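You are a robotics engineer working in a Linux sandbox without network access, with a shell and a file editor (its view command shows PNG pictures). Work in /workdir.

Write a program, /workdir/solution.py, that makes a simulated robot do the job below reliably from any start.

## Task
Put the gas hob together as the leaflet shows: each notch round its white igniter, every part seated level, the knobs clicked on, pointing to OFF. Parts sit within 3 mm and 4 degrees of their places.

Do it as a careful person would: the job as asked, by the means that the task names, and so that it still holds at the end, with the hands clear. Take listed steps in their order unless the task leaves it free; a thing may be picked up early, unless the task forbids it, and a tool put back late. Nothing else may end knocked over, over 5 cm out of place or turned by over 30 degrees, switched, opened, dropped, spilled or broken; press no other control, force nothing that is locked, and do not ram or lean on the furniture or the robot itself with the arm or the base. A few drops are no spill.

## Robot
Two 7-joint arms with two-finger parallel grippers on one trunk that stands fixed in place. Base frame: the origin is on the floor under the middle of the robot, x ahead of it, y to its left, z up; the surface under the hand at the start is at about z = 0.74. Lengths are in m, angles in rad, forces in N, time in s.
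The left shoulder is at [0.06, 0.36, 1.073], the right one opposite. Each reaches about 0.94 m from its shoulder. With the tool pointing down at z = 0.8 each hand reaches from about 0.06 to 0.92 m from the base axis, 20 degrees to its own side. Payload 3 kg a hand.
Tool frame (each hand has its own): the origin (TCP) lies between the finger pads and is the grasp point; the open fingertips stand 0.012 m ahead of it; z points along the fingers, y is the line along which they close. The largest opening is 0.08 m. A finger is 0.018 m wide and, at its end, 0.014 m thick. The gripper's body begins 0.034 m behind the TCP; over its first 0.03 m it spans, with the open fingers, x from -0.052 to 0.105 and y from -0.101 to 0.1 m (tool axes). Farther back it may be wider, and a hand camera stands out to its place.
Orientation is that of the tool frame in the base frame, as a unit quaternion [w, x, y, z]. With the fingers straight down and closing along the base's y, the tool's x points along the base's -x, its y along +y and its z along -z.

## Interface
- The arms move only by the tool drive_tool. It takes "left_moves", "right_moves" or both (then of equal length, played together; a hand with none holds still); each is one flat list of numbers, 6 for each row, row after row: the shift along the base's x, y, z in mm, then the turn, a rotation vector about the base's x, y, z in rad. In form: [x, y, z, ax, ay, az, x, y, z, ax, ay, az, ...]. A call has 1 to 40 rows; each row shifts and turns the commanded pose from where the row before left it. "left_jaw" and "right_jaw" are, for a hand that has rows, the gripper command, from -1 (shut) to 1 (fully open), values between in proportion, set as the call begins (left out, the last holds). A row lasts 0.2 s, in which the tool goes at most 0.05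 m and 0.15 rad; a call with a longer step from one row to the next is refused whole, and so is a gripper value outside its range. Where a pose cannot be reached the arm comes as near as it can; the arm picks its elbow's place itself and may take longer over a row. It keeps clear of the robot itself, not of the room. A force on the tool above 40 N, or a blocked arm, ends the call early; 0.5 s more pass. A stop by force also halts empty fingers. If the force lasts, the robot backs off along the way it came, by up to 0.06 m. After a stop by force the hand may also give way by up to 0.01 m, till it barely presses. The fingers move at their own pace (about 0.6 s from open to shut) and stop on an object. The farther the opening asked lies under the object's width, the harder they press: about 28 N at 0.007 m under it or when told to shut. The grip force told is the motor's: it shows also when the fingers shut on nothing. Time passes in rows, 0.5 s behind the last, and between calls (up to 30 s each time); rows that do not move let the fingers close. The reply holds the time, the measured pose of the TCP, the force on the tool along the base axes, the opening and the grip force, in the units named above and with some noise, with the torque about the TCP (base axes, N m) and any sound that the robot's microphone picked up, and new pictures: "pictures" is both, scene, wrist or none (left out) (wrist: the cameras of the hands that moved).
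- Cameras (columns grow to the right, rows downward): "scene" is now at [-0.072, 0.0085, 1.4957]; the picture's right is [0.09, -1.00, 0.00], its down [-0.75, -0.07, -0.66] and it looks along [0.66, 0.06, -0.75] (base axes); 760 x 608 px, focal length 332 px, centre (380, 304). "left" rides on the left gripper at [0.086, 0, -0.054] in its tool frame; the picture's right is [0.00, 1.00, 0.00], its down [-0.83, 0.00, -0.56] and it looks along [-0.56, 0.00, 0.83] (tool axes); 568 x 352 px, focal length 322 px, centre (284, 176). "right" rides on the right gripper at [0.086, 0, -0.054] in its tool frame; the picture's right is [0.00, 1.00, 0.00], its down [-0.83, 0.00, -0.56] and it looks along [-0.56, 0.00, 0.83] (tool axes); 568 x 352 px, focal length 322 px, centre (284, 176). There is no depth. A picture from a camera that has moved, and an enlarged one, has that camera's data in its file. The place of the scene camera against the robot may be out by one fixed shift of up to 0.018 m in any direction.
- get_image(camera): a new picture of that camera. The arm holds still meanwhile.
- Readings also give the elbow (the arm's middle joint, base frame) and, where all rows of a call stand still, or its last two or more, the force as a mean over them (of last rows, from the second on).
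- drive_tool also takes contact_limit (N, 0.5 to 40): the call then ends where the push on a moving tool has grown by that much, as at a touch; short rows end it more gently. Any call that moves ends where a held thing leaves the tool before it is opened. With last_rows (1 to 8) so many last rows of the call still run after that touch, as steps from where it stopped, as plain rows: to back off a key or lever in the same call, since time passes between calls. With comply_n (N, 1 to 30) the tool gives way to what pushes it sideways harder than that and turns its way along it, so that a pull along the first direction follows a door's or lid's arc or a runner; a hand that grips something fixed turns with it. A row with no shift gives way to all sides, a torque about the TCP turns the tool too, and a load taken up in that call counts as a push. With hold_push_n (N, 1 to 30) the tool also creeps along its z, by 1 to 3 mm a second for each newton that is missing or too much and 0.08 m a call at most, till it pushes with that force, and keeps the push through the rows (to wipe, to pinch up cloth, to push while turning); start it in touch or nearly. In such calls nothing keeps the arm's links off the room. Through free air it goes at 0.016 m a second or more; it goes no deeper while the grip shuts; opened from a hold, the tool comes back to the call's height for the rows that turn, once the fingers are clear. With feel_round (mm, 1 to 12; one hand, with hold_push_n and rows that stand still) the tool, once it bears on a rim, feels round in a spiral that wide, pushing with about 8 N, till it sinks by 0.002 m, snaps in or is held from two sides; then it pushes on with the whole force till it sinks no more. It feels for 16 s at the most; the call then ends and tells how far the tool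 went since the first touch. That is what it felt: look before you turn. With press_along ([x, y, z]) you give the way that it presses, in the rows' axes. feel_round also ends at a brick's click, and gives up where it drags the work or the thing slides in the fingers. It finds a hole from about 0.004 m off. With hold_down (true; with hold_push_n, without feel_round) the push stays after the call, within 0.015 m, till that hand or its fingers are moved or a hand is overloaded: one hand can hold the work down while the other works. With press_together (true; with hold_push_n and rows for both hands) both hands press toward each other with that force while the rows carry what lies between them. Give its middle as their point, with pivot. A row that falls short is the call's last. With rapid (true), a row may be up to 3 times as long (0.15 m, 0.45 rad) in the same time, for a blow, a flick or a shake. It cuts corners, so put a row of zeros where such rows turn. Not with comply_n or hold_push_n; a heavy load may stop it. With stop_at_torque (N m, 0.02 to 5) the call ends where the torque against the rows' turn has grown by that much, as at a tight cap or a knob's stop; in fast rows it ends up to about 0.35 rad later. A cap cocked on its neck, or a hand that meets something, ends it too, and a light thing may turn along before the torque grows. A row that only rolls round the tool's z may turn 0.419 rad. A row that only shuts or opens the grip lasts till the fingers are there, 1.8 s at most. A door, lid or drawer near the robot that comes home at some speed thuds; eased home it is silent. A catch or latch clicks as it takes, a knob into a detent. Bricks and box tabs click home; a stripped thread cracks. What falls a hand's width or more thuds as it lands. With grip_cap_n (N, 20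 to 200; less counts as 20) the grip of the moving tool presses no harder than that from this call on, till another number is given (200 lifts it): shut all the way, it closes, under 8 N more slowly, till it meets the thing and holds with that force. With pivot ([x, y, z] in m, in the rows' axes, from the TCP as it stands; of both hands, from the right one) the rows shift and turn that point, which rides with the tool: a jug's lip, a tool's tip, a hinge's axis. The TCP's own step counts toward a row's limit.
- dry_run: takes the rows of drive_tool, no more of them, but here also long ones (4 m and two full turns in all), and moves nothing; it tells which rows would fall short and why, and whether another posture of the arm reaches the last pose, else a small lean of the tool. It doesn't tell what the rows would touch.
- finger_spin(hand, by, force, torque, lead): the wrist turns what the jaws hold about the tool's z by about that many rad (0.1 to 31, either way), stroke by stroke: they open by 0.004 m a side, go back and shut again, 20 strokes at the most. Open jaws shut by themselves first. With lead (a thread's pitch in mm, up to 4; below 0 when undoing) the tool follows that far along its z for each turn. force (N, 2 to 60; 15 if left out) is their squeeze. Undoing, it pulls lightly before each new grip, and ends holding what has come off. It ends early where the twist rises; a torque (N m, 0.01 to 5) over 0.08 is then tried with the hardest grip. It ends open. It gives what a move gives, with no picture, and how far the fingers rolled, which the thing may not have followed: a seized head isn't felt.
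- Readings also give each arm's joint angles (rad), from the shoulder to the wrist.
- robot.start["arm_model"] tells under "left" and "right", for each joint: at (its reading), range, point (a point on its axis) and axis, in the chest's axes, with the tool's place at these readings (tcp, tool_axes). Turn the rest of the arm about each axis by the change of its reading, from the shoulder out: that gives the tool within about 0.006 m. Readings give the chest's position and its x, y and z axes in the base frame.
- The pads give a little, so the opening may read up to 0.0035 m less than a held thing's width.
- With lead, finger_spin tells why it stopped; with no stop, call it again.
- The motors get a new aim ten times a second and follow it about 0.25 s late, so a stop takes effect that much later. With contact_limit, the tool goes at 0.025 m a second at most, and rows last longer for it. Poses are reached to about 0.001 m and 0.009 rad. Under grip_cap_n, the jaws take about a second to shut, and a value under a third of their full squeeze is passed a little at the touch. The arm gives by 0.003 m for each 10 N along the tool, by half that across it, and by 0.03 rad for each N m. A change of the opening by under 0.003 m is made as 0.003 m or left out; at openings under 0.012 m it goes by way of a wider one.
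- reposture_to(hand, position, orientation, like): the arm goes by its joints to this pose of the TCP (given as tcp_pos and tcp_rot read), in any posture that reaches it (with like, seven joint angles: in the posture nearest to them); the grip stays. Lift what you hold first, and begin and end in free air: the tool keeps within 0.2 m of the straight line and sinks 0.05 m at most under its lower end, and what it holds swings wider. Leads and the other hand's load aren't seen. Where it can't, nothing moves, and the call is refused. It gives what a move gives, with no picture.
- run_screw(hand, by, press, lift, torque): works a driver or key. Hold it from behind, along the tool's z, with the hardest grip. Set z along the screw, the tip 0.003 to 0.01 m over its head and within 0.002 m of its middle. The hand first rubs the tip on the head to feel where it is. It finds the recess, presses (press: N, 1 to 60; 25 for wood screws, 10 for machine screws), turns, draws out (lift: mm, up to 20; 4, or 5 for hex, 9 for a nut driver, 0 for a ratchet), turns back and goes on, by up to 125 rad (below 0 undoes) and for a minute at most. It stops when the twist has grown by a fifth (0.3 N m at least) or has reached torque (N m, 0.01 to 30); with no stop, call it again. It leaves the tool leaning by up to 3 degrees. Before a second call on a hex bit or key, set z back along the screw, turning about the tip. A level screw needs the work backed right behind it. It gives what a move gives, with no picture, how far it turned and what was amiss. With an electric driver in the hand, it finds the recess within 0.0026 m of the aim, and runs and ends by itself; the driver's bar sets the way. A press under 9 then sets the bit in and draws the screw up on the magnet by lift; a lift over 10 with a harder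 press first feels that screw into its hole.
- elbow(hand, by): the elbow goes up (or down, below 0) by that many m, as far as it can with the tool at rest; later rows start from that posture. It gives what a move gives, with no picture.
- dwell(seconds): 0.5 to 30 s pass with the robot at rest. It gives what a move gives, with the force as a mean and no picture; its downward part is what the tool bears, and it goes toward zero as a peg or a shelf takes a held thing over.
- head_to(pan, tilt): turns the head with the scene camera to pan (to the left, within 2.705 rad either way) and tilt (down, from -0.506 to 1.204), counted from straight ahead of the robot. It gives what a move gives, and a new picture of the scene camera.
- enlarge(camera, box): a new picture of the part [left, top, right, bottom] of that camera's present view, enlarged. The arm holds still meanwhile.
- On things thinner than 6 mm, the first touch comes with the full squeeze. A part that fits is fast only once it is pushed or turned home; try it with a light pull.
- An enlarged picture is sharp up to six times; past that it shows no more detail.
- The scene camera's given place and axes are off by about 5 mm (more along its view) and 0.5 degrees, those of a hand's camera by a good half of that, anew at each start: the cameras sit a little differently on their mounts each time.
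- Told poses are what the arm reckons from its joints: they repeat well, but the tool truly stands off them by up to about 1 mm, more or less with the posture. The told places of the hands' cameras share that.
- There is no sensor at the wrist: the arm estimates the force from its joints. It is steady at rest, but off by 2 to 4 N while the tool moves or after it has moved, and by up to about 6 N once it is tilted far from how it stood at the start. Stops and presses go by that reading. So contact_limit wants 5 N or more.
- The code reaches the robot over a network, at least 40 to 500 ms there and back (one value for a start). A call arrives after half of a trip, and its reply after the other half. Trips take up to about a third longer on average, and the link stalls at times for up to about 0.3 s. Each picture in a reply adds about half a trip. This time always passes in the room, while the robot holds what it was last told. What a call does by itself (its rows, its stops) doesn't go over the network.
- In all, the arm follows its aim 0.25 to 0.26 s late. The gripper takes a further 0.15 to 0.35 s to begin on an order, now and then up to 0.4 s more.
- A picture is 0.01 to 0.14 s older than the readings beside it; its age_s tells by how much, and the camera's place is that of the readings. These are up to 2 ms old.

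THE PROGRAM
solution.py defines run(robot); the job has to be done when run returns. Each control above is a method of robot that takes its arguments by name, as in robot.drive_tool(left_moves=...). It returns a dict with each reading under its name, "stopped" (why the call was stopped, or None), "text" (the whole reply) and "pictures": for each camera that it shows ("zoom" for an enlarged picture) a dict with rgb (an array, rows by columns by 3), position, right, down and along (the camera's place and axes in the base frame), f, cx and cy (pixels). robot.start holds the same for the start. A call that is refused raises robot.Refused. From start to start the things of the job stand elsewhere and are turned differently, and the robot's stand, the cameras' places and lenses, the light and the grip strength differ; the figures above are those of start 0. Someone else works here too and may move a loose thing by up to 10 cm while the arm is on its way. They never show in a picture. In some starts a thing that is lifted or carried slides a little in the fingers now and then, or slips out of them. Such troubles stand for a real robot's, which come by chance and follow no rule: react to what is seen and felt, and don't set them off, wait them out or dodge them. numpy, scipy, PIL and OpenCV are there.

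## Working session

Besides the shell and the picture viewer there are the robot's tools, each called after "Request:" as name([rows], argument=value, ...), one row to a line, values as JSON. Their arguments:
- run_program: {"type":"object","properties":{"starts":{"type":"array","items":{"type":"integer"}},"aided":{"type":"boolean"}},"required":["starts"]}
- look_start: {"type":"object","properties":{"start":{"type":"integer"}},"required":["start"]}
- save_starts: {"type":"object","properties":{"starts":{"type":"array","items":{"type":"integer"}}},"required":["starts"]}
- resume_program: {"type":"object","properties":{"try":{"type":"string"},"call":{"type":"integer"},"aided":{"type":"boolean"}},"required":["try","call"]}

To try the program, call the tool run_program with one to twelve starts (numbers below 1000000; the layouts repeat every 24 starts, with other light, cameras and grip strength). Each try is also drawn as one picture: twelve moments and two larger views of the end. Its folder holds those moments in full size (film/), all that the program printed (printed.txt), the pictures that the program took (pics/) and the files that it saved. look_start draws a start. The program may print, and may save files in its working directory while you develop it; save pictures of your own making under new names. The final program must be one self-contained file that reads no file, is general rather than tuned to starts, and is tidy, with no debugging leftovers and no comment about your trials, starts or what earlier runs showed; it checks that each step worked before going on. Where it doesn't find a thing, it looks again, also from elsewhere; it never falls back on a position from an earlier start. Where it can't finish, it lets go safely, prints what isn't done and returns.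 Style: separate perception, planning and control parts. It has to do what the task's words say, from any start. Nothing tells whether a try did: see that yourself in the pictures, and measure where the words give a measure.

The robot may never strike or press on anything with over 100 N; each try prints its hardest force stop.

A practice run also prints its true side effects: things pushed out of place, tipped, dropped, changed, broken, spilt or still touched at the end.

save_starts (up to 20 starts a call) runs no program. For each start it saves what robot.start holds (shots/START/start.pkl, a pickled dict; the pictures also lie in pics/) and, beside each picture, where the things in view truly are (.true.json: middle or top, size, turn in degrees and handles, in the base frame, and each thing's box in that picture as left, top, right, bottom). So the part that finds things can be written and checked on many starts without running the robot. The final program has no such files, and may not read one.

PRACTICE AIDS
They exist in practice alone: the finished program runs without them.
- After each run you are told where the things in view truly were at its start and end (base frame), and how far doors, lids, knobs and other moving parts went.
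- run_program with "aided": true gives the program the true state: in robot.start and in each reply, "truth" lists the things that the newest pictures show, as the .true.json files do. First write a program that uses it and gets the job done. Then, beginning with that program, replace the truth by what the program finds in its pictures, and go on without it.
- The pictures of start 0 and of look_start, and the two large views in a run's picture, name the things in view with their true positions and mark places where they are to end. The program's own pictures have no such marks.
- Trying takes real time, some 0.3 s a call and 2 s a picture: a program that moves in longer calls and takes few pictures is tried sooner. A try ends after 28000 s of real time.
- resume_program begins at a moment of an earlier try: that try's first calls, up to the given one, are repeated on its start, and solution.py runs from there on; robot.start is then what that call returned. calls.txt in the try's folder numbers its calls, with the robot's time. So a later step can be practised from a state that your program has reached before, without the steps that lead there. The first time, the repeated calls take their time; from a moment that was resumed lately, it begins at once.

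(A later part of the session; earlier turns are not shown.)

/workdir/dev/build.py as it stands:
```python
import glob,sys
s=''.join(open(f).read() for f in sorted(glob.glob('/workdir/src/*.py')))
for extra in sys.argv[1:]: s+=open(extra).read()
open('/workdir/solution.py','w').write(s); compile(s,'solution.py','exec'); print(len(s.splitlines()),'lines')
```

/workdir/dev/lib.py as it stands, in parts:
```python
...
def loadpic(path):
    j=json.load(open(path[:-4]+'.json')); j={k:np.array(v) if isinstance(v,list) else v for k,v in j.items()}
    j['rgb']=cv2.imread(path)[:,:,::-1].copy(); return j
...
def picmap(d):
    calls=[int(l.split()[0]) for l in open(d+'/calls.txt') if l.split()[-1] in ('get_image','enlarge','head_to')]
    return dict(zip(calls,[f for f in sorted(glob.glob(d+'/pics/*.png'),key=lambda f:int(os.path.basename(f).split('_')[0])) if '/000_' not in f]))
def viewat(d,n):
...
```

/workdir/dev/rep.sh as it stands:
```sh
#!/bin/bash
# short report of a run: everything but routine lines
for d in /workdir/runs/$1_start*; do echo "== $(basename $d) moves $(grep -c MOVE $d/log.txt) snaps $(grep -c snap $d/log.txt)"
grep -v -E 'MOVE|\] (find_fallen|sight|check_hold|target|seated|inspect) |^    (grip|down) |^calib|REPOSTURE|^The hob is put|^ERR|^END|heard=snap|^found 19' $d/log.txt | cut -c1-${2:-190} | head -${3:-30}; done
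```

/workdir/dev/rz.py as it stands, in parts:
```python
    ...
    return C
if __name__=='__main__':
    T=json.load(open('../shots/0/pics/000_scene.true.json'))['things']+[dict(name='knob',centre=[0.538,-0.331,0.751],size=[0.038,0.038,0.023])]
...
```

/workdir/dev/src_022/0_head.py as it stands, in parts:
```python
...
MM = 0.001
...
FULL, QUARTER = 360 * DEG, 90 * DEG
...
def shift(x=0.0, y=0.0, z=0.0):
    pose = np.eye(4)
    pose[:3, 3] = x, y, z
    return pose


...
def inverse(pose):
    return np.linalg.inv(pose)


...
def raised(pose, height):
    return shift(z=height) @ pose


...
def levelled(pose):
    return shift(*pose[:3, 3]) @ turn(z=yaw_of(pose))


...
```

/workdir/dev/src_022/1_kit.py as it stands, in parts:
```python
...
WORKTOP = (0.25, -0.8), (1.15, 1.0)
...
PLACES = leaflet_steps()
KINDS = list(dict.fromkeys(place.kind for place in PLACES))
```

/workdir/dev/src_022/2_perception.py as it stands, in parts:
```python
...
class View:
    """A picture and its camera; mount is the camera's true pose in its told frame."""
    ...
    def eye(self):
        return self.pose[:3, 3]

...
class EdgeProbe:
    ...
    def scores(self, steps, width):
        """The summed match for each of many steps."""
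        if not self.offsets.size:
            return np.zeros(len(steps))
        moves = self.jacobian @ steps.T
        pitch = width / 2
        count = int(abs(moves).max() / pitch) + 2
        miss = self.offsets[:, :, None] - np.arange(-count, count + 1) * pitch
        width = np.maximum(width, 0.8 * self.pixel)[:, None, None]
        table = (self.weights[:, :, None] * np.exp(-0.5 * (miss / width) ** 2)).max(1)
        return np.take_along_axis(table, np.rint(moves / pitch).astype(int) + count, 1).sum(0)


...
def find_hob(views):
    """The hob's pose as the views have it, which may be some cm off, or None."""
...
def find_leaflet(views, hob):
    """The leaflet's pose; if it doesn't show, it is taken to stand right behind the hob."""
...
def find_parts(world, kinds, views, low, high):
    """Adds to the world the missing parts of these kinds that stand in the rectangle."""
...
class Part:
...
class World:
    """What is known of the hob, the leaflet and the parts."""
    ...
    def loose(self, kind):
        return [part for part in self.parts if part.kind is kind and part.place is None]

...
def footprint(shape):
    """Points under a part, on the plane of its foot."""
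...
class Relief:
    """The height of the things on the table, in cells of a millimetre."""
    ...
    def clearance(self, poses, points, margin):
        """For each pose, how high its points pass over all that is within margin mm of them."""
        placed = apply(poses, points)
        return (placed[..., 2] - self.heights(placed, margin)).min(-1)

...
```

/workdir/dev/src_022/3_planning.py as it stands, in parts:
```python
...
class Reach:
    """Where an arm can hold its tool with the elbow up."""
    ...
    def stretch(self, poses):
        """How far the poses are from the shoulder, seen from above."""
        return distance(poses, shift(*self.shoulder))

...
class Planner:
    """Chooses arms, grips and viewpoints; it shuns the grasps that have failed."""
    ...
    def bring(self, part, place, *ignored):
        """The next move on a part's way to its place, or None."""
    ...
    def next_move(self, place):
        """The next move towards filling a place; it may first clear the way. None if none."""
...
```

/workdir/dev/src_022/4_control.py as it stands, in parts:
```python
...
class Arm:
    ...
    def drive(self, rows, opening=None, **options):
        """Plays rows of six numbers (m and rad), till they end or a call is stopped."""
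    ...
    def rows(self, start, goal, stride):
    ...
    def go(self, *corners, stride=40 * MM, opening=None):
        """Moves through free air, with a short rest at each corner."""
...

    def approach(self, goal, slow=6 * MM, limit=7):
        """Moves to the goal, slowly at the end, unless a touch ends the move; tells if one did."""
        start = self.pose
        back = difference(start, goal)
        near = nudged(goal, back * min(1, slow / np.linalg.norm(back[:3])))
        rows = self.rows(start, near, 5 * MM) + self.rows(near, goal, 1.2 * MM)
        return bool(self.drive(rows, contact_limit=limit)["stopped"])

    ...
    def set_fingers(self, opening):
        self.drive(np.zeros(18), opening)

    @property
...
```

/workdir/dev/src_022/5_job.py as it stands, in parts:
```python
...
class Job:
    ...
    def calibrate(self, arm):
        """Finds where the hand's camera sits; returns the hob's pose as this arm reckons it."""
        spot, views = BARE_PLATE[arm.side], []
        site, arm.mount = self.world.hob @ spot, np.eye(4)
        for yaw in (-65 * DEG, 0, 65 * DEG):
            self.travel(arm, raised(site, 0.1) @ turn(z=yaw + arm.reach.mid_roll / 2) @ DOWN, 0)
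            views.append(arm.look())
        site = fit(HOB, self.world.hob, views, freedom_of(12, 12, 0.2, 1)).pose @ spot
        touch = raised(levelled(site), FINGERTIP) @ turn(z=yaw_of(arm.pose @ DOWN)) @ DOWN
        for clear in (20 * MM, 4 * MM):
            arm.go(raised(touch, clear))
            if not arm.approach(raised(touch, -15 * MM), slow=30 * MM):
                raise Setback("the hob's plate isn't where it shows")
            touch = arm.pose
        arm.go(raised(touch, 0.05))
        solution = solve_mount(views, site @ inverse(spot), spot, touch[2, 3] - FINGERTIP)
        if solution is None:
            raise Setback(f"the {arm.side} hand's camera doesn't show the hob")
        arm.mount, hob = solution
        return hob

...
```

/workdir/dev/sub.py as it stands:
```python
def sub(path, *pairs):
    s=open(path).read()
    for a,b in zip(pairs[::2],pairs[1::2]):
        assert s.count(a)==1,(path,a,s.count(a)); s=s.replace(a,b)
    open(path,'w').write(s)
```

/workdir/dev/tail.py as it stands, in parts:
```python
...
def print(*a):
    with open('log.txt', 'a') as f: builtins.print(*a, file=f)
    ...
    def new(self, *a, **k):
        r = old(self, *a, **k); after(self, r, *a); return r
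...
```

```bash
cd /workdir; sed -i 's/|^calib|/|^calib|REPOSTURE|^The hob is put|^ERR|^END|/' dev/rep.sh; dev/rep.sh 023 150 20
```

```text
== 023_start10 moves 0 snaps 0
== 023_start11 moves 22 snaps 4
    [22] drive_tool row 7 (left hand): the force on the tool passed its limit at 40 N (the readings are from after the stop) heard=None open 9.9 80.1
NUDGE [-0.2  1.6]
    [206] drive_tool row 6 (right hand): the held thing left the tool heard=None open 50.7 0.0
Setback with the large burner cap: the right hand didn't arrive: stopped in row 6 (right hand): the held thing left the tool; the commanded pose is no
TRACE large burner cap 766.4 -431.0 826.5 y0.1 t0.2 -> 767.6 -431.2 740.4 y0.0 t0.0
Setback with the right knob: the control knob doesn't sit right.
    [413] drive_tool  heard=pop open 35.9 47.8
== 023_start12 moves 20 snaps 3
    [20] drive_tool row 18 (left hand): the force on the tool passed its limit at 40 N (the readings are from after the stop) heard=None open 10.1 79.
Setback with the wok burner base: the fingers met something on their way to the wok burner base.
== 023_start13 moves 25 snaps 3
Setback with the small burner crown: the grip on the small burner crown is wrong.
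Setback with the small burner crown: the small burner crown isn't where it was.
TRACE small burner crown 666.9 -376.1 739.9 y7.6 t0.0 -> 638.6 -432.6 739.6 y14.2 t0.2
NUDGE [-0.  -1.6]
NUDGE [ 1.5 -0.4]
    [313] drive_tool row 8 (left hand): the held thing left the tool heard=None open 0.0 66.0
Setback with the left bezel: the left hand didn't arrive: stopped in row 8 (left hand): the held thing left the tool; the commanded pose is now the me
TRACE knob bezel 478.1 -115.4 819.5 y-0.0 t0.1 -> 480.7 -159.3 739.5 y0.0 t0.1
    [370] drive_tool row 29 (right hand): the held thing left the tool heard=None open 56.4 9.5
Setback with the right bezel: the right hand didn't arrive: stopped in row 29 (right hand): the held thing left the tool; the commanded pose is now th
TRACE knob bezel 470.6 229.6 818.4 y45.3 t0.1 -> 464.8 202.6 784.2 y-0.1 t10.1
== 023_start14 moves 19 snaps 3
== 023_start15 moves 20 snaps 3
Setback with the pan support of the small burner: the small pan support isn't where it was.
TRACE small pan support 829.2 -143.2 739.8 y-13.6 t0.1 -> 881.7 -213.7 738.9 y75.8 t0.1
== 023_start16 moves 21 snaps 3
NUDGE [-0.1  1.6]
Setback with the large burner cap: the fingers met something on their way to the large burner cap.
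Setback with the large burner cap: the large burner cap isn't where it was.
TRACE large burner cap 757.8 -398.8 740.4 y-0.0 t0.0 -> 784.4 -454.6 739.6 y0.0 t0.2
== 023_start17 moves 0 snaps 0
== 023_start18 moves 19 snaps 3
== 023_start19 moves 0 snaps 0
== 023_start20 moves 20 snaps 4
Setback with the left knob: the control knob doesn't sit right.
    [311] drive_tool  heard=pop open 36.0 48.2
== 023_start8 moves 20 snaps 3
Setback with the black ring cap: the fingers met something on their way to the black ring cap.
    [285] drive_tool row 1 (right hand): the force on the tool passed its limit at 40 N (the readings are from after the stop) heard=None open 55.4 43
    [293] drive_tool row 1 (right hand): the held thing left the tool heard=None open 55.4 44.4
```

```bash
cd /workdir; dmesg 2>/dev/null | grep -i -E "oom|killed" | tail -4 | cut -c1-200; for s in 11 12; do echo "-- $s"; sed -n 16,25p runs/023_start$s/joints.txt | cut -d'|' -f1,2; sed -n 16,25p runs/023_start$s/calls.txt | tr '\n' ';'; head -3 runs/023_start$s/log.txt | cut -c1-200; done; echo; sed -n 16,25p runs/023_start14/joints.txt | cut -d'|' -f1,2
```

```text
-- 11
16 | get_i
17 | drive 
18 | get_i
19 | drive 
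20 | drive 
21 | drive 
22 | drive 
23 | drive 
24 | drive 
25 | drive 
16 23.0 s get_image;17 26.3 s drive_tool;18 26.4 s get_image;19 28.3 s drive_tool;20 32.5 s drive_tool;21 33.6 s drive_tool;22 35.4 s drive_tool;23 36.7 s drive_tool;24 38.8 s drive_tool;25 41.6 s drive_tool;    [22] drive_tool row 7 (left hand): the force on the tool passed its limit at 40 N (the readings are from after the stop) heard=None open 9.9 80.1
calib left 0.9 0.6 1.8 0.2 0.1 0.0 | 619.4 99.0 780.6 y0.2 t0.0
calib right -0.6 -0.6 6.4 -0.2 -0.1 -0.1 | 619.8 99.9 780.5 y0.2 t0.0
-- 12
16 | drive 
17 | elbow 
18 | get_i
19 | drive 
20 | drive 
21 | drive 
22 | drive 
23 | drive 
24 | drive 
25 | drive 
16 21.9 s drive_tool;17 22.7 s elbow;18 22.8 s get_image;19 24.5 s drive_tool;20 28.5 s drive_tool;21 29.4 s drive_tool;22 31.8 s drive_tool;23 32.9 s drive_tool;24 35.7 s drive_tool;25 38.0 s drive_tool;    [20] drive_tool row 18 (left hand): the force on the tool passed its limit at 40 N (the readings are from after the stop) heard=None open 10.1 79.9
calib left -0.4 -1.1 4.3 -0.3 0.1 0.1 | 619.4 201.1 780.5 y0.1 t0.0
    [26] REPOSTURE left [-0.567, -0.319, 0.014, 2.208, 0.0, 1.253, -0.55]

16 | drive 
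17 | get_i
18 | drive 
19 | elbow 
20 | get_i
21 | drive 
22 | drive 
23 | drive 
24 | drive 
25 | drive 
```

```bash
cd /workdir; grep -B7 -A10 "\[285\]" runs/023_start8/log.txt | cut -c1-170; sed -n 280,294p runs/023_start8/joints.txt | cut -d'|' -f1,3; echo; grep -B12 -A3 "fingers met" runs/023_start8/log.txt | tail -8| cut -c1-170; grep -B3 -A5 "fingers met" runs/023_start12/log.txt | cut -c1-170
```

```text
    down -0.3 -0.2 -0.5 -0.0 -0.2 0.1
    [275] target hob q0.68 s0.23 d 1.0 0.1 0.4 0.1 -0.0 -0.1 
    [275] seated confirm knob_bezel q0.64 (0.64 0.66) s0.76 d -0.6 0.2 -0.3 -0.0 -0.0 -0.0 | f-t 1.5 0.8 0.5 t0 z[0.78, 0.788]
    [275] target hob q0.67 s0.23 d 1.0 0.1 0.4 0.1 -0.0 -0.1 
    [275] seated review knob_bezel q0.65 (0.65 0.66) s0.76 d -0.6 0.2 -0.3 -0.0 -0.0 -0.0 | f-t 1.5 0.8 0.5 t0 z[0.78, 0.788]
[275] t=499 MOVE right knob bezel g0 at 432.7 -401.7 740.6 y0.0 t0.0 cost 0.0 lean 0 head 0 -> right bezel
    [279] sight q0.67 (0.67 0.67) s0.83 d -0.7 -0.9 -0.1 -0.0 0.1 -0.0 | f-t -0.0 0.3 0.5 t0 z[0.74, 0.748]
    [285] drive_tool row 1 (right hand): the force on the tool passed its limit at 40 N (the readings are from after the stop) heard=None open 55.4 43.8
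    grip 43.8 miss 0.6 0.7 0.3 -0.0 -0.1 -0.2
    [287] check_hold q0.66 (0.45 0.66) s0.66 d 0.7 1.1 -3.0 0.2 -0.5 0.0 | f-t 0.2 0.9 -0.3 t0 z[0.812, 0.82]
    [287] target hob q0.64 s0.11 d -0.3 0.2 0.5 -0.0 0.0 0.1 
    [293] drive_tool row 1 (right hand): the held thing left the tool heard=None open 55.4 44.4
    down 0.4 0.0 -5.0 -0.2 -0.2 0.2
    [297] target hob q0.64 s0.17 d -0.3 0.1 0.1 -0.0 -0.0 0.1 
    [297] seated confirm knob_bezel q0.63 (0.63 0.63) s0.82 d -0.6 -0.5 -0.0 0.1 -0.0 0.0 | f-t 0.3 0.1 0.5 t0 z[0.78, 0.788]
    [297] target hob q0.64 s0.16 d -0.3 0.1 0.1 -0.0 -0.0 0.1 
    [297] seated review knob_bezel q0.63 (0.63 0.63) s0.82 d -0.5 -0.5 -0.0 0.1 -0.0 0.0 | f-t 0.3 0.1 0.5 t0 z[0.78, 0.788]
[297] t=535 MOVE left control knob g0 at 544.3 -242.8 740.2 y-5.7 t0.1 cost 0.3 lean 8 head -51 -> left knob
280 | 0.45 0.60 1.15 -1.04 -0.36 0.43 2.21 0.15 1.26 -0.69 
281 | 0.45 0.60 1.15 -1.04 -0.36 0.43 2.21 0.15 1.26 -0.69 
282 | 0.45 0.60 1.15 -1.04 -0.36 0.43 2.21 0.15 1.26 -0.69 
283 | 0.45 0.60 1.15 -1.04 -0.36 0.43 2.21 0.15 1.26 -0.69 
284 | 0.45 0.60 1.15 -1.04 -0.36 0.43 2.21 0.15 1.26 -0.69 
285 | 0.45 0.60 1.15 -1.04 -0.36 0.43 2.21 0.15 1.26 -0.69 
286 | 0.45 0.60 1.15 -1.04 -0.36 0.42 2.21 0.15 1.26 -0.69 
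287 
288 | 0.45 0.60 1.15 -1.04 -0.36 0.42 2.21 0.15 1.26 -0.69 
289 | 0.45 0.60 1.15 -1.04 -0.36 0.42 2.21 0.15 1.26 -0.69 
290 | 0.45 0.60 1.15 -1.04 -0.36 0.42 2.21 0.15 1.26 -0.69 
291 | 0.45 0.60 1.15 -1.04 -0.36 0.42 2.21 0.15 1.26 -0.69 
292 | 0.45 0.60 1.15 -1.04 -0.36 0.42 2.21 0.15 1.26 -0.69 
293 | 0.45 0.60 1.15 -1.04 -0.36 0.42 2.21 0.15 1.26 -0.69 
294 | 0.45 0.60 1.15 -1.04 -0.36 0.42 2.21 0.15 1.26 -0.69 

    [146] target hob q0.58 s0.07 d 1.0 -0.1 -0.2 -0.0 -0.0 -0.0 
    [146] seated review brass_inner_crown q0.66 (0.66 0.68) s0.78 d -1.2 0.2 -0.3 0.0 0.0 -0.0 | f-t 0.9 0.9 0.5 t0 z[0.798, 0.817]
[146] t=277 MOVE left black ring cap g1 at 634.3 788.4 740.4 y-0.0 t0.0 cost 2.8 lean 0 head 0 -> black ring cap
    [148] sight q0.52 (0.52 0.52) s0.83 d 2.9 1.1 0.0 0.1 -0.1 0.0 | f-t 2.1 1.5 1.4 t0 z[0.74, 0.751]
Setback with the black ring cap: the fingers met something on their way to the black ring cap.
[154] t=291 MOVE left black ring cap g1 at 637.1 789.5 740.4 y0.0 t0.0 cost 2.8 lean 0 head 0 -> black ring cap
    [156] sight q0.55 (0.55 0.55) s0.82 d -0.6 -0.4 -0.7 -0.1 -0.1 -0.0 | f-t 1.6 1.1 0.8 t0 z[0.74, 0.751]
    grip 20.3 miss 0.6 -0.1 0.8 -0.0 0.1 0.2
found 19 []
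[38] t=64 MOVE left wok burner base g0 at 634.7 -123.8 740.6 y24.2 t0.2 cost 0.1 lean 0 head 9 -> wok burner base
    [42] sight q0.53 (0.53 0.53) s0.95 d -0.2 -0.3 -0.5 0.2 0.2 0.1 | f-t -0.5 0.8 0.1 t0 z[0.74, 0.764]
Setback with the wok burner base: the fingers met something on their way to the wok burner base.
[48] t=109 MOVE left wok burner base g0 at 634.5 -124.2 740.1 y24.3 t0.0 cost 0.4 lean 0 head 39 -> wok burner base
    [51] sight q0.50 (0.50 0.50) s0.94 d -0.2 0.6 0.4 0.0 -0.1 0.0 | f-t -0.8 1.4 0.4 t0 z[0.74, 0.764]
    grip 29.5 miss -0.1 -0.2 -0.2 -0.1 0.1 -0.0
    [57] check_hold q0.56 (0.56 0.56) s0.61 d -0.7 1.0 0.0 0.2 -0.0 0.1 | f-t -0.5 1.0 -0.0 t0 z[0.812, 0.837]
    [57] target hob q0.61 s0.03 d -0.2 0.6 0.1 0.0 -0.0 -0.0 
```

```bash
cd /workdir; cat dev/lib.py | head -50; cat > solution.py <<'E'
def run(robot):
    print(robot.start['text'][:1500])
E
```

```text
import glob,json,os,pickle,time,sys
_src=''.join(open(f).read() for f in sorted(glob.glob('/workdir/src/*.py')))
open('/tmp/_all.py','w').write(_src)
exec(compile(_src,'/tmp/_all.py','exec'))
np.set_printoptions(precision=4,suppress=True,linewidth=200)
def loadpic(path):
    j=json.load(open(path[:-4]+'.json')); j={k:np.array(v) if isinstance(v,list) else v for k,v in j.items()}
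    j['rgb']=cv2.imread(path)[:,:,::-1].copy(); return j
def mount0(h):
    c=pickle.load(open('/workdir/dev/cal0.pkl','rb'))[h]; return shift(*c[:3])@turn(*c[3:6])
def overlay(view,items,scale=1,screens=()):
    im=cv2.resize(view.rgb[:,:,::-1],None,fx=scale,fy=scale,interpolation=cv2.INTER_CUBIC)
    for shape,pose in items:
        P=apply(pose,shape.points); s=view.sees(P,[(shape,pose),*screens]); uv=(view.project(P[s])[0]+0.5)*scale-0.5
        for u,v in np.rint(uv).astype(int): im[max(v,0):v+1,max(u,0):u+1]=(0,255,0)
    return im
def desc(p): return '%.4f %.4f %.4f yaw %.2f tilt %.2f'%(*p[:3,3],yaw_of(p)/DEG,tilt_of(p)/DEG)
def refine(build,params,obs,freedom,width=0.5e-3,iters=4,fixed=()):
    """obs: list of [view,pose]; jointly fits shape parameters (mm) and per-view poses"""
    names=[k for k in params if k not in fixed]; params=dict(params)
    for it in range(iters):
        S=build(**params); dP=[]
        for k in names:
            S2=build(**{**params,k:params[k]+1e-4})
            if S2.points.shape!=S.points.shape: S2=build(**{**params,k:params[k]-1e-4}); dP.append((S.points-S2.points)/1e-4)
            else: dP.append((S2.points-S.points)/1e-4)
        dP=np.array(dP); n=len(names); N=n+6*len(obs); pr=[]
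        for v,p in obs:
            e=EdgeProbe(v,S,p,(),4*width); Jp=np.einsum('kij,ij->ik',dP[:,e.seen]@p[:3,:3].T,e.jacobian[:,:3]); e.jacobian=np.c_[Jp,e.jacobian]; pr.append(e)
        x=np.zeros(N); w=width*(0.3/1)**(it/(iters-1))
        for _ in range(10):
            prior=np.r_[np.full(n,1/3.0**2),np.tile(np.maximum(freedom,1e-7)**-2.0,len(obs))]; H=np.diag(prior); g=-prior*x
            for i,e in enumerate(pr):
                ix=np.r_[np.arange(n),n+6*i+np.arange(6)]
                m,miss,b=e.affinity(x[ix],w); m*=0.2/(m.sum(1,keepdims=True)+0.3)/b**2
                H[np.ix_(ix,ix)]+=e.jacobian.T@(e.jacobian*m.sum(1)[:,None]); g[ix]+=e.jacobian.T@(m*miss).sum(1)
            x+=np.linalg.solve(H,g)
        for k,d in zip(names,x): params[k]+=d
        for i,o in enumerate(obs): o[1]=nudged(o[1],x[n+6*i:n+6*i+6])
    sd=np.sqrt(np.diag(np.linalg.inv(H)))[:n]
    print(' '.join('%s=%.2f(%.2f)'%(k,params[k],s) for k,s in zip(names,sd)))
    return params
def truth(s):
    out={}
    for f in glob.glob(f'/workdir/shots/{s%24}/**/*.true.json',recursive=True):
        for t in json.load(open(f))['things']: out[(t['name'],*t['centre'])]=t
    return list(out.values())
def mounts(d):
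    L=open(d+'/log.txt').read().split('\n')
    return {l.split()[1]:nudged(np.eye(4),np.array(l.split()[2:8],float)*freedom_of(1,1,1,1)) for l in L[:2]}
```

Request:
resume_program(try="runs/023_start12", call=20)

```text
start 12: the program ran to its end; ended at 29 s after 0 calls; force stops 1, the hardest at 40 N; side effects: hob body is still touched; picture: runs/024_start12/film.png
truly, at the start (base frame, m): wok burner base middle [0.635, -0.125, 0.752], turned -77.0 degrees; brass flame ring middle [0.796, 0.747, 0.748], turned -97.0 degrees; black ring cap middle [0.643, 0.793, 0.745], turned -80.0 degrees; brass inner crown middle [0.429, -0.076, 0.749], turned -123.0 degrees; wok burner cap middle [0.442, -0.155, 0.746], turned -119.0 degrees; large burner crown middle [0.64, -0.265, 0.75], turned -128.0 degrees; large burner cap middle [0.744, -0.308, 0.746], turned -92.0 degrees; small burner crown middle [0.646, -0.384, 0.75], turned -105.0 degrees; small burner cap middle [0.891, -0.322, 0.746], turned -66.0 degrees; knob bezel middle [0.412, -0.246, 0.744], turned -94.0 degrees; knob bezel middle [0.43, -0.308, 0.744], turned -89.0 degrees; knob bezel middle [0.39, -0.412, 0.744], turned -90.0 degrees; large pan support middle [0.475, 0.557, 0.768], turned -94.0 degrees; small pan support middle [0.762, 0.564, 0.768], turned -84.0 degrees; small pan support middle [0.857, -0.157, 0.768], turned -80.0 degrees; coffee pot ring middle [0.506, 0.762, 0.746], turned -75.0 degrees
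truly, at the end (base frame, m): wok burner base middle [0.635, -0.125, 0.752], turned -77.0 degrees; brass flame ring middle [0.796, 0.747, 0.748], turned -97.0 degrees; black ring cap middle [0.643, 0.793, 0.745], turned -80.0 degrees; brass inner crown middle [0.429, -0.076, 0.749], turned -123.0 degrees; wok burner cap middle [0.442, -0.155, 0.746], turned -119.0 degrees; large burner crown middle [0.64, -0.265, 0.75], turned -128.0 degrees; large burner cap middle [0.744, -0.308, 0.746], turned -92.0 degrees; small burner crown middle [0.646, -0.384, 0.75], turned -105.0 degrees; small burner cap middle [0.891, -0.322, 0.746], turned -66.0 degrees; knob bezel middle [0.412, -0.246, 0.744], turned -94.0 degrees; knob bezel middle [0.43, -0.308, 0.744], turned -89.0 degrees; knob bezel middle [0.39, -0.412, 0.744], turned -90.0 degrees; large pan support middle [0.475, 0.557, 0.768], turned -94.0 degrees; small pan support middle [0.762, 0.564, 0.768], turned -84.0 degrees; small pan support middle [0.857, -0.157, 0.768], turned -80.0 degrees; control knob middle [0.513, -0.147, 0.751], turned -61.0 degrees
clock: 28.5
left_tcp_pos: [0.5582, 0.3113, 0.7924]
left_tcp_rot: [0.0, -0.362, 0.932, 0.001]
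left_force: [-1.1, 0.5, 0.2]
left_wrist_torque: [0.02, -0.1, 0.03]
left_opening: 0.0101
left_finger_force: 0.7
left_joint angles: [0.485, 0.438, -0.335, 2.363, 0.372, 0.386, 0.574]
left_elbow: [0.2541, 0.289, 1.326]
right_tcp_pos: [0.4515, -0.5488, 1.1497]
right_tcp_rot: [0.0, 0.0, 1.0, 0.0]
right_force: [-0.6, -2.0, 0.0]
right_wrist_torque: [0.11, 0.05, -0.27]
right_opening: 0.0799
right_finger_force: 0.1
right_joint angles: [-0.131, -0.408, -0.276, 2.274, -0.113, 1.264, -0.351]
right_elbow: [0.0049, -0.3748, 1.3949]
left joints allow a turn about the tool's z of: [5.236, -1.92]
chest position: [-0.0001, -0.0003, 1.073]
chest axes: [[1.0, 0.0, 0.0], [0.0, 1.0, 0.0], [0.0, 0.0, 1.0]]
head pan, tilt: [0.152, 0.885]
stops so far: 1, the hardest at 40 N
stopped in row 18 (left hand): the force on the tool passed its limit at 40 N (the readings are from after the stop); the commanded pose is now the measured one
```

```bash
cd /workdir; python3 dev/build.py dev/tail.py; for s in 11 20; do grep -B13 -A4 "doesn't sit right" runs/023_start$s/log.txt | grep -v "target hob" | cut -c1-150; echo; done; grep -B3 -A3 "crown is wrong" runs/023_start13/log.txt | cut -c1-150
```

```text
1967 lines
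    [378] seated review control_knob q0.67 (0.67 0.68) s0.76 d 0.2 0.2 0.1 -0.0 -0.1 -0.1 
[378] t=675 MOVE right control knob g0 at 536.5 -490.3 740.3 y53.8 t0.1 cost 0.0 lean 0 head 54 -> right knob
    [380] sight q0.73 (0.73 0.74) s0.76 d -2.0 0.5 -0.3 -0.0 -0.2 -1.5 
    grip 36.1 miss 0.4 0.3 -0.5 -0.2 0.1 -0.0
    [385] check_hold q0.60 (0.60 0.65) s0.54 NOTURN d 0.8 -0.5 0.1 -0.3 0.4 -0.0 
    [392] drive_tool row 12 (right hand): the force on the tool changed by as much as was asked heard=snap open 50.7 35.9
    down 0.9 -0.2 -1.1 -0.0 -0.1 -0.0
    [396] seated confirm control_knob q0.67 (0.67 0.67) s0.75 d 0.4 -0.0 0.1 0.0 -0.1 -7.5 
    [399] REPOSTURE right [-0.473, -0.394, 0.017, 2.278, 0.002, 1.257, -0.457]
    [403] seated confirm control_knob q0.45 (0.45 0.45) s0.89 d 0.0 -0.0 0.6 -0.0 -0.2 -7.0 | f-t -0.9 -140.8 0.6 t0 z[0.789, 0.812]
Setback with the right knob: the control knob doesn't sit right.
[404] t=728 MOVE left control knob g0 at 469.2 129.2 789.3 y-6.8 t0.1 cost 0.0 lean 0 head -37 -> right knob
    [406] sight q0.52 (0.52 0.52) s0.76 d 0.0 -0.0 -0.3 -0.1 0.0 -1.0 
    grip 36.1 miss 0.5 0.5 -0.1 -0.4 0.0 -0.3
    [413] drive_tool  heard=pop open 35.9 47.8

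    [275] seated review knob_bezel q0.50 (0.50 0.48) s0.81 d -0.8 -0.3 0.0 0.0 0.0 0.0 | f-t -0.8 0.3 1.2 t0 z[0.78, 0.788]
[275] t=484 MOVE right control knob g0 at 478.8 -313.4 740.7 y14.4 t0.0 cost 0.0 lean 0 head 14 -> left knob
    [278] sight q0.64 (0.64 0.67) s0.76 d -1.6 -0.1 -1.0 -0.0 -0.1 -1.2 
    grip 36.0 miss 0.3 -0.3 0.3 -0.0 0.2 0.1
    [286] check_hold q0.59 (0.59 0.63) s0.67 d 0.5 0.0 0.6 0.1 0.1 -10.6 
    [293] drive_tool row 15 (right hand): the force on the tool changed by as much as was asked heard=snap open 50.6 35.3
    down 0.8 0.2 -0.9 0.2 -0.0 0.1
    [297] seated confirm control_knob q0.61 (0.61 0.60) s0.76 d 0.3 0.1 0.1 0.0 -0.0 -13.0 
    [300] REPOSTURE right [-0.464, -0.394, 0.009, 2.276, 0.007, 1.257, -0.457]
    [304] seated confirm control_knob q0.46 (0.46 0.47) s0.89 d -0.0 -0.1 0.4 0.1 -0.1 -12.7 
Setback with the left knob: the control knob doesn't sit right.
[305] t=539 MOVE left control knob g0 at 469.9 270.9 788.7 y-12.5 t0.1 cost 0.1 lean 0 head -42 -> left knob
    [307] sight q0.53 (0.53 0.52) s0.76 d 0.2 0.1 -0.1 0.0 0.1 -0.8 
    grip 36.0 miss 0.2 -0.6 -0.1 -0.2 0.2 0.1
    [311] drive_tool  heard=pop open 36.0 48.2

    [83] seated review large_burner_crown q0.57 (0.57 0.57) s0.83 d -0.5 -0.0 -0.2 -0.0 0.1 0.3 | f-t 1.9 -1.0 0.2 t0 z[0.782, 0.802]
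[83] t=167 MOVE right small burner crown g0 at 667.1 -375.0 740.0 y7.3 t0.1 cost 0.0 lean 0 head 7 -> small burner crown
    [85] sight q0.68 (0.68 0.69) s0.90 d -0.2 -1.1 -0.1 0.1 0.1 0.2 | f-t 0.9 -1.2 -0.1 t0 z[0.74, 0.76]
Setback with the small burner crown: the grip on the small burner crown is wrong.
[90] t=181 MOVE right small burner crown g0 at 666.9 -376.1 739.9 y7.6 t0.0 cost 0.2 lean 0 head 38 -> small burner crown
    [93] sight q0.00 (0.04 0.04) s0.90 d 2.3 -2.9 -0.4 0.0 0.2 -0.0 | f-t 32.3 53.0 -0.5 t0 z[0.74, 0.76]
Setback with the small burner crown: the small burner crown isn't where it was.
```

```bash
cd /workdir; grep -h "seated confirm control_knob" runs/023*/log.txt | awk '{print $5,$11,$12,$13,$14,$15,$16}' | tr '\n' ';'; echo; grep -h ^ERR runs/023*/log.txt; grep -h ^END runs/023*/log.txt | tr '\n' ' '
```

```text
q0.68 0.1 0.1 0.0 -0.1 -0.4 ;q0.67 0.2 0.1 -0.0 -0.1 -0.1 ;q0.67 -0.0 0.1 0.0 -0.1 -7.5 ;q0.45 -0.0 0.6 -0.0 -0.2 -7.0 |;q0.53 -0.4 0.1 -0.1 -0.0 -0.0 |;q0.53 -0.1 0.1 -0.0 0.0 0.1 ;q0.70 0.4 0.1 -0.1 -0.1 0.3 ;q0.56 -0.1 0.2 -0.1 -0.1 -0.1 ;q0.58 -0.1 0.1 -0.0 -0.0 -0.1 ;q0.65 -0.2 0.1 0.0 0.0 -0.5 ;q0.62 -0.1 0.1 0.0 -0.1 0.0 ;q0.58 -0.4 0.1 0.1 0.2 -1.2 ;q0.69 0.2 0.1 -0.0 -0.1 0.2 ;q0.69 -0.0 0.1 -0.0 -0.1 -0.3 ;q0.52 -0.4 0.0 0.0 0.1 -1.1 ;q0.64 0.3 -0.1 0.0 -0.0 -0.1 ;q0.64 0.1 0.1 0.0 -0.1 0.2 ;q0.62 0.2 0.1 -0.0 -0.1 0.2 |;q0.61 0.1 0.1 -0.0 -0.0 -0.4 |;q0.60 0.1 0.1 -0.0 -0.1 -0.0 |;q0.66 0.2 0.1 -0.0 -0.1 0.0 ;q0.68 0.0 0.1 -0.1 -0.1 0.0 ;q0.67 -0.1 0.1 0.0 -0.1 -0.6 ;q0.61 0.1 0.1 0.0 -0.0 -13.0 ;q0.46 -0.1 0.4 0.1 -0.1 -12.7 ;q0.56 -0.2 -0.0 -0.1 0.0 -0.0 ;q0.62 -0.0 0.0 -0.1 -0.0 -0.4 ;q0.61 -0.0 -0.0 0.0 -0.1 -0.4 ;q0.53 -0.5 0.1 0.1 0.1 -0.5 ;q0.72 0.2 -0.0 0.0 -0.0 -0.1 ;q0.69 -0.1 0.1 0.0 -0.1 -0.7 ;
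ERR -0.0,-1.0 -1.0,0.0 0.0,0.0 -0.0,-1.0 -0.0,-1.0 -1.0,0.0 -0.0,0.0 -1.0,0.0 0.0,0.0 -1.0,0.0 -1.0,-1.0 -0.0,0.0 -0.0,0.0 -0.0,0.0 -0.0,0.0 0.0,0.0 -1.0,0.0
ERR -1.0,1.0 -1.0,0.0 0.0,0.0 -1.0,1.0 -0.0,2.0 -1.0,1.0 -0.0,1.0 -0.0,0.0 1.0,0.0 -1.0,-0.0 -1.0,-0.0 -0.0,-1.0 -0.0,-0.0 1.0,1.0 0.0,0.0 -1.0,-1.0
ERR -0.0,1.0 -1.0,0.0 -1.0,-1.0 -0.0,-0.0 -1.0,1.0 -1.0,-0.0 -1.0,-0.0 -0.0,-1.0 0.0,-1.0 -1.0,-0.0 -1.0,-0.0 -1.0,1.0 1.0,-0.0 -0.0,0.0 0.0,0.0 -1.0,0.0
ERR -1.0,-1.0 -1.0,1.0 -1.0,0.0 -0.0,0.0 -0.0,-1.0 -1.0,-1.0 -0.0,0.0 -1.0,0.0 -0.0,-1.0 -0.0,0.0 -0.0,-1.0 -0.0,-1.0 -0.0,0.0 1.0,-1.0 -0.0,-1.0 -0.0,0.0
ERR -1.0,1.0 -0.0,0.0 0.0,0.0 -1.0,-0.0 -0.0,1.0 -0.0,-0.0 -0.0,1.0 -0.0,-1.0 -1.0,0.0 -0.0,-0.0 -1.0,1.0 -1.0,0.0 -0.0,-0.0 -0.0,-0.0 -0.0,0.0 -1.0,0.0 -2.0,0.0
ERR -0.0,-1.0 -0.0,-1.0 0.0,0.0 -1.0,-1.0 -0.0,0.0 -0.0,-1.0 -0.0,1.0 -0.0,0.0 1.0,-1.0 -1.0,0.0 -1.0,0.0 -1.0,0.0 -0.0,0.0 1.0,1.0 -0.0,-1.0 0.0,0.0 0.0,1.0
ERR -0.0,1.0 -0.0,0.0 0.0,0.0 -1.0,1.0 -0.0,1.0 -1.0,0.0 -0.0,1.0 -0.0,0.0 0.0,0.0 -1.0,-1.0 -1.0,0.0 -1.0,-1.0 -0.0,0.0 -1.0,0.0 0.0,0.0 -1.0,0.0
ERR -0.0,-1.0 -0.0,0.0 0.0,0.0 -0.0,0.0 -0.0,-1.0 -0.0,0.0 -0.0,0.0 1.0,0.0 0.0,0.0 -0.0,-1.0 -0.0,-1.0 -1.0,0.0 1.0,0.0 -0.0,-1.0 0.0,0.0 0.0,-1.0
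ERR -1.0,-0.0 -0.0,0.0 -1.0,0.0 -1.0,-0.0 -0.0,1.0 -1.0,-1.0 -0.0,-0.0 -0.0,0.0 -1.0,0.0 -1.0,-0.0 -1.0,-0.0 -1.0,0.0 -0.0,-0.0 1.0,-1.0 0.0,0.0 -1.0,0.0
END cpu 78 END cpu 67 END cpu 89 END cpu 80 END cpu 91 END cpu 84 END cpu 70 END cpu 72 END cpu 67 
```

```bash
cd /workdir; cat dev/plan_test.py; ls dev; ls shots | wc -l
```

```text
exec(open('/workdir/dev/lib.py').read())
for s in map(int,sys.argv[1:]):
    t0=time.time(); cache=f'/tmp/world{s}.pkl'
    if not os.path.exists(cache):
        P=[loadpic(z) for z in sorted(glob.glob(f'/workdir/runs/009_start{s}/pics/*zoom.png'))]
        V=[View(p,np.eye(4)) for p in P]; seen=find_hob(V)
        true=shift(round(seen[0,3]/0.05-0.4)*0.05+0.02,round(seen[1,3]/0.05)*0.05,0.78)
        mount=inverse(V[0].told)@true@inverse(seen)@V[0].told
        V=[View(p,mount) for p in P]
        w=World(true,find_leaflet([View(loadpic(f'/workdir/runs/009_start{s}/pics/002_scene.png'),mount)],true))
        find_parts(w,KINDS,V,*WORKTOP)
        pickle.dump((w.hob,w.leaflet,[(KINDS.index(p.kind),p.pose) for p in w.parts]),open(cache,'wb'))
    h,l,pp=pickle.load(open(cache,'rb')); w=World(h,l); w.parts=[Part(KINDS[k],levelled(p)) for k,p in pp]
    T=truth(s); bad=[]
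    for p in w.parts:
        t=min(T,key=lambda t:np.hypot(*(p.pose[:2,3]-t['centre'][:2]))); d=np.hypot(*(p.pose[:2,3]-t['centre'][:2]))
        if p.kind is KNOB and d>0.02: continue
        if d>0.003 or t['name']!=p.kind.name: bad.append((p.kind.name,round(d*1000,1)))
    t1=time.time()
    st=pickle.load(open(f'/workdir/shots/{s}/start.pkl','rb'))
    R={k:Reach(st['arm_model'][k],np.array(st['chest position'])) for k in ('left','right')}
    pl=Planner(w,R); out=[]
    for place in PLACES:
        txt=''
        for _ in range(4):
            m=pl.next_move(place)
            if not m: txt+='FAIL'; break
            lean=np.degrees(np.arccos(-m.tool[2,2].clip(-1,1)))
            txt+='%s%s%s%s(%.1f)'%('' if m.part.kind is place.kind else '!',m.side[0].upper(),"'"*m.part.kind.grips.index(m.grip),'%.0f'%lean if abs(lean)>1 else '',m.cost); m.part.pose=m.goal; m.part.place=m.place
            if m.place: break
        out.append(txt)
    print(s,h[:2,3],len(w.parts),bad,'%.0f %.0f'%(t1-t0,time.time()-t1),'\n  ',' '.join(out),flush=True)
ba0.py
base.py
build.py
cal0.pkl
exp1.py
exp2.py
geo.py
lib.py
mont.py
plan_test.py
rep.sh
rz.py
src_022
sub.py
tail.py
which.py
24
```

```bash
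cd /workdir; python3 - <<'E'
exec(open('dev/sub.py').read())
sub('src/4_control.py',
'''    def approach(self, goal, slow=6 * MM, limit=7):''','''    def approach(self, goal, slow=6 * MM, limit=7, creep=1.2 * MM):''',
'''self.rows(near, goal, 1.2 * MM)''','''self.rows(near, goal, creep)''',
'''        self.drive(np.zeros(18), opening)
''','''        """A stop halts the fingers, so the order is then given once more."""
        if self.drive(np.zeros(18), opening)["stopped"]:
            self.drive(np.zeros(18), opening)
''')
sub('src/5_job.py',
'''        for clear in (20 * MM, 4 * MM):
            arm.go(raised(touch, clear))
            if not arm.approach(raised(touch, -15 * MM), slow=30 * MM):
''','''        for clear in (15 * MM, 3 * MM):
            arm.go(raised(touch, clear))
            if not arm.approach(raised(touch, -15 * MM), slow=30 * MM, creep=0.6 * MM):
''')
E
cat > dev/worlds.py <<'E'
exec(open('/workdir/dev/lib.py').read())
import resource
for s in map(int,sys.argv[1:]):
    cache=f'/workdir/dev/worlds/{s}.pkl'
    if os.path.exists(cache): continue
    d=sorted(glob.glob(f'/workdir/runs/02[0-3]_start{s}')+glob.glob(f'/workdir/runs/018_start{s}'))[-1]
    F=sorted(glob.glob(d+'/pics/*.png')); i=next(k for k,f in enumerate(F) if 'zoom' in f); Z=[]
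    while 'zoom' in F[i+len(Z)]: Z.append(F[i+len(Z)])
    P=[loadpic(z) for z in Z]
    V=[View(p,np.eye(4)) for p in P]; seen=find_hob(V); r0=resource.getrusage(0).ru_maxrss
    true=shift(round(seen[0,3]/0.05-0.4)*0.05+0.02,round(seen[1,3]/0.05)*0.05,0.78)
    mount=inverse(V[0].told)@true@inverse(seen)@V[0].told
    for v in V: v.pose=v.told@mount
    w=World(true,find_leaflet([View(loadpic(F[i-1]),mount)],true))
    find_parts(w,KINDS,V,*WORKTOP)
    print(s,len(V),V[0].size,len(w.parts),r0//1024,resource.getrusage(0).ru_maxrss//1024,flush=True)
    pickle.dump((w.hob,w.leaflet,[(KINDS.index(p.kind),p.pose) for p in w.parts]),open(cache,'wb'))
E
mkdir -p dev/worlds; (python3 dev/worlds.py 0 1 2 3 4 5 6 7 8 9 & python3 dev/worlds.py 10 11 12 13 14 15 16 17 18 19 20; wait) 2>&1 | tr '\n' ';'
```

```text
10 6 [760 608] 19 533 533;0 8 [760 608] 19 564 564;11 6 [760 608] 19 614 614;1 6 [760 608] 19 642 642;12 6 [760 608] 19 614 614;2 8 [760 608] 19 682 682;13 6 [760 608] 19 651 651;3 8 [760 608] 19 682 682;14 8 [760 608] 19 651 651;4 6 [760 608] 19 682 682;15 6 [760 608] 19 661 661;5 8 [760 608] 19 682 682;16 8 [760 608] 19 661 661;6 6 [760 608] 19 682 682;17 6 [760 608] 19 665 665;18 6 [760 608] 19 681 681;7 8 [760 608] 19 686 686;8 6 [760 608] 19 686 686;19 8 [760 608] 19 681 681;20 6 [760 608] 19 681 681;9 8 [760 608] 19 686 686;
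```

```bash
cd /workdir; python3 - <<'E'
exec(open('dev/sub.py').read())
sub('src/2_perception.py',
'''        moves = self.jacobian @ steps.T
        pitch = width / 2
        count = int(abs(moves).max() / pitch) + 2
''','''        pitch = width / 2
        count = int((abs(self.jacobian) @ abs(steps).max(0)).max() / pitch) + 2
''',
'''        return np.take_along_axis(table, np.rint(moves / pitch).astype(int) + count, 1).sum(0)
''','''        moves = (np.rint(self.jacobian @ batch.T / pitch).astype(int)
                 for batch in np.array_split(steps, 20))
        return np.concatenate([np.take_along_axis(table, one + count, 1).sum(0) for one in moves])
''')
E
mv dev/worlds/0.pkl /tmp/w0.pkl; time python3 dev/worlds.py 0; cmp dev/worlds/0.pkl /tmp/w0.pkl && echo same
cat > dev/mover_test.py <<'E'
exec(open('/workdir/dev/lib.py').read())
import copy
def load(s):
    h,l,pp=pickle.load(open(f'/workdir/dev/worlds/{s}.pkl','rb')); w=World(h,l); w.parts=[Part(KINDS[k],levelled(p)) for k,p in pp]
    st=pickle.load(open(f'/workdir/shots/{s}/start.pkl','rb'))
    return w,Planner(w,{k:Reach(st['arm_model'][k],np.array(st['chest position'])) for k in ('left','right')})
def fill(pl,place):
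    ms=[]
    for _ in range(5):
        m=pl.next_move(place)
        if not m: return None
        ms.append(m); m.part.pose=m.goal; m.part.place=m.place
        if m.place: return ms
if __name__=='__main__':
  for s in map(int,sys.argv[1:]):
    w,pl=load(s); rng=np.random.default_rng(s)
    for place in PLACES:
        state=[(p.pose,p.place) for p in w.parts]
        def restore():
            for p,(a,b) in zip(w.parts,state): p.pose,p.place=a,b
        part=pl.next_move(place).part; rel=Relief(w,part); n=0
        for _ in range(60):
            a,d=rng.uniform(0,FULL),rng.uniform(0.05,0.1); new=shift(d*np.cos(a),d*np.sin(a))@part.pose
            if rel.clearance(new,footprint(part.kind.shape),4)<-3*MM or new[0,3]<0.37: continue
            part.pose=new; part.strayed=True
            others=[p for p in w.loose(part.kind) if p is not part]
            m=pl.bring(part,place); ok=bool(m) or (not others and bool(fill(pl,place)))
            print(s,part.kind.name.replace(' ','_'),'%.3f %.3f'%tuple(new[:2,3]),'%.3f'%min(r.stretch(new) for r in pl.reaches.values()),'OK' if ok else 'FAIL','%.1f'%m.cost if m else -1,flush=True)
            part.strayed=False; restore(); n+=1
            if n==4: break
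        assert fill(pl,place)
E
(timeout 560 python3 dev/mover_test.py 0 2 4 6 8 10 12 14 16 18 20 > /tmp/mv_a.txt & timeout 560 python3 dev/mover_test.py 1 3 5 7 9 11 13 15 17 19 > /tmp/mv_b.txt; wait); cat /tmp/mv_[ab].txt | awk '{n[$2]++; if($6=="FAIL")f[$2]++; if($7>25)h[$2]++} END{for(k in n) print k,n[k],f[k]+0,h[k]+0}'; grep -h FAIL /tmp/mv_[ab].txt | awk '{print $2,$5}' | sort | tr '\n' ';'
```

```text
0 8 [760 608] 19 334 477
same
wok_burner_cap 84 0 0
control_knob 252 0 0
coffee_pot_ring 84 0 0
small_pan_support 176 22 0
knob_bezel 252 0 0
wok_burner_base 82 0 0
small_burner_crown 84 0 0
brass_flame_ring 84 17 0
small_burner_cap 76 22 0
black_ring_cap 84 0 0
brass_inner_crown 84 0 0
large_burner_crown 84 0 0
large_pan_support 84 0 0
large_burner_cap 84 0 0
brass_flame_ring 0.898;brass_flame_ring 0.899;brass_flame_ring 0.900;brass_flame_ring 0.902;brass_flame_ring 0.902;brass_flame_ring 0.907;brass_flame_ring 0.908;brass_flame_ring 0.912;brass_flame_ring 0.917;brass_flame_ring 0.920;brass_flame_ring 0.921;brass_flame_ring 0.923;brass_flame_ring 0.934;brass_flame_ring 0.938;brass_flame_ring 0.939;brass_flame_ring 0.953;brass_flame_ring 0.961;small_burner_cap 0.886;small_burner_cap 0.888;small_burner_cap 0.889;small_burner_cap 0.890;small_burner_cap 0.890;small_burner_cap 0.891;small_burner_cap 0.896;small_burner_cap 0.902;small_burner_cap 0.902;small_burner_cap 0.902;small_burner_cap 0.911;small_burner_cap 0.912;small_burner_cap 0.915;small_burner_cap 0.915;small_burner_cap 0.916;small_burner_cap 0.917;small_burner_cap 0.930;small_burner_cap 0.934;small_burner_cap 0.939;small_burner_cap 0.940;small_burner_cap 0.951;small_burner_cap 0.971;small_pan_support 0.883;small_pan_support 0.884;small_pan_support 0.886;small_pan_support 0.890;small_pan_support 0.890;small_pan_support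 0.892;small_pan_support 0.897;small_pan_support 0.898;small_pan_support 0.900;small_pan_support 0.901;small_pan_support 0.902;small_pan_support 0.903;small_pan_support 0.905;small_pan_support 0.905;small_pan_support 0.907;small_pan_support 0.907;small_pan_support 0.909;small_pan_support 0.912;small_pan_support 0.912;small_pan_support 0.917;small_pan_support 0.926;small_pan_support 0.939;
real	0m35.922s
user	0m38.893s
sys	0m0.685s
```

```bash
cd /workdir; python3 - <<'E'
import glob,re
out=[]
for f in sorted(glob.glob('runs/02[23]*/log.txt')):
    blocks=re.split(r'\n(?=\[\d+\] t=)',open(f).read())
    for b in blocks:
        if 'MOVE' in b[:30] and 'control knob' in b.split('\n')[0]:
            ch=[l for l in b.split('\n') if 'check_hold' in l]; cf=[l for l in b.split('\n') if 'seated confirm' in l]
            if ch and cf:
                g=lambda l: l.split(' d ')[1].split()[5]
                out.append('%s%s>%s'%('N' if 'NOTURN' in ch[-1] else '',g(ch[-1]),g(cf[0])))
print(' '.join(out))
E
python3 - <<'E'
import cv2,numpy as np,glob
ims=[]
for d,n in (('023_start11',385),('023_start20',286)):
    im=cv2.imread(f'/workdir/runs/{d}/dbg_{n:03d}.jpg'); h,w=im.shape[:2]; ims.append(im[100:400,w//2-200:w//2+200])
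cv2.imwrite('/tmp/k.png',np.hstack(ims))
E
```

```text
-0.2>-0.2 0.2>0.2 -0.0>-0.2 -0.4>0.2 0.2>0.2 -0.4>-0.6 -6.8>-1.2 0.2>0.2 -0.2>-0.3 1.4>0.3 -0.1>0.1 -0.1>-0.1 N-0.0>-0.4 -1.2>-0.1 N-0.0>-7.5 2.1>-0.0 N-0.0>0.1 1.0>0.3 -0.4>-0.1 -0.7>-0.1 -0.8>-0.5 -0.2>0.0 -1.5>-1.2 1.1>0.2 -0.5>-0.3 -2.0>-1.1 0.1>-0.1 0.8>0.2 -0.1>0.2 -1.1>-0.4 -0.4>-0.0 0.3>0.0 0.3>0.0 -0.2>-0.6 -10.6>-13.0 0.3>-0.0 -0.5>-0.4 0.4>-0.4 -1.3>-0.5 0.1>-0.1 -0.1>-0.7
```

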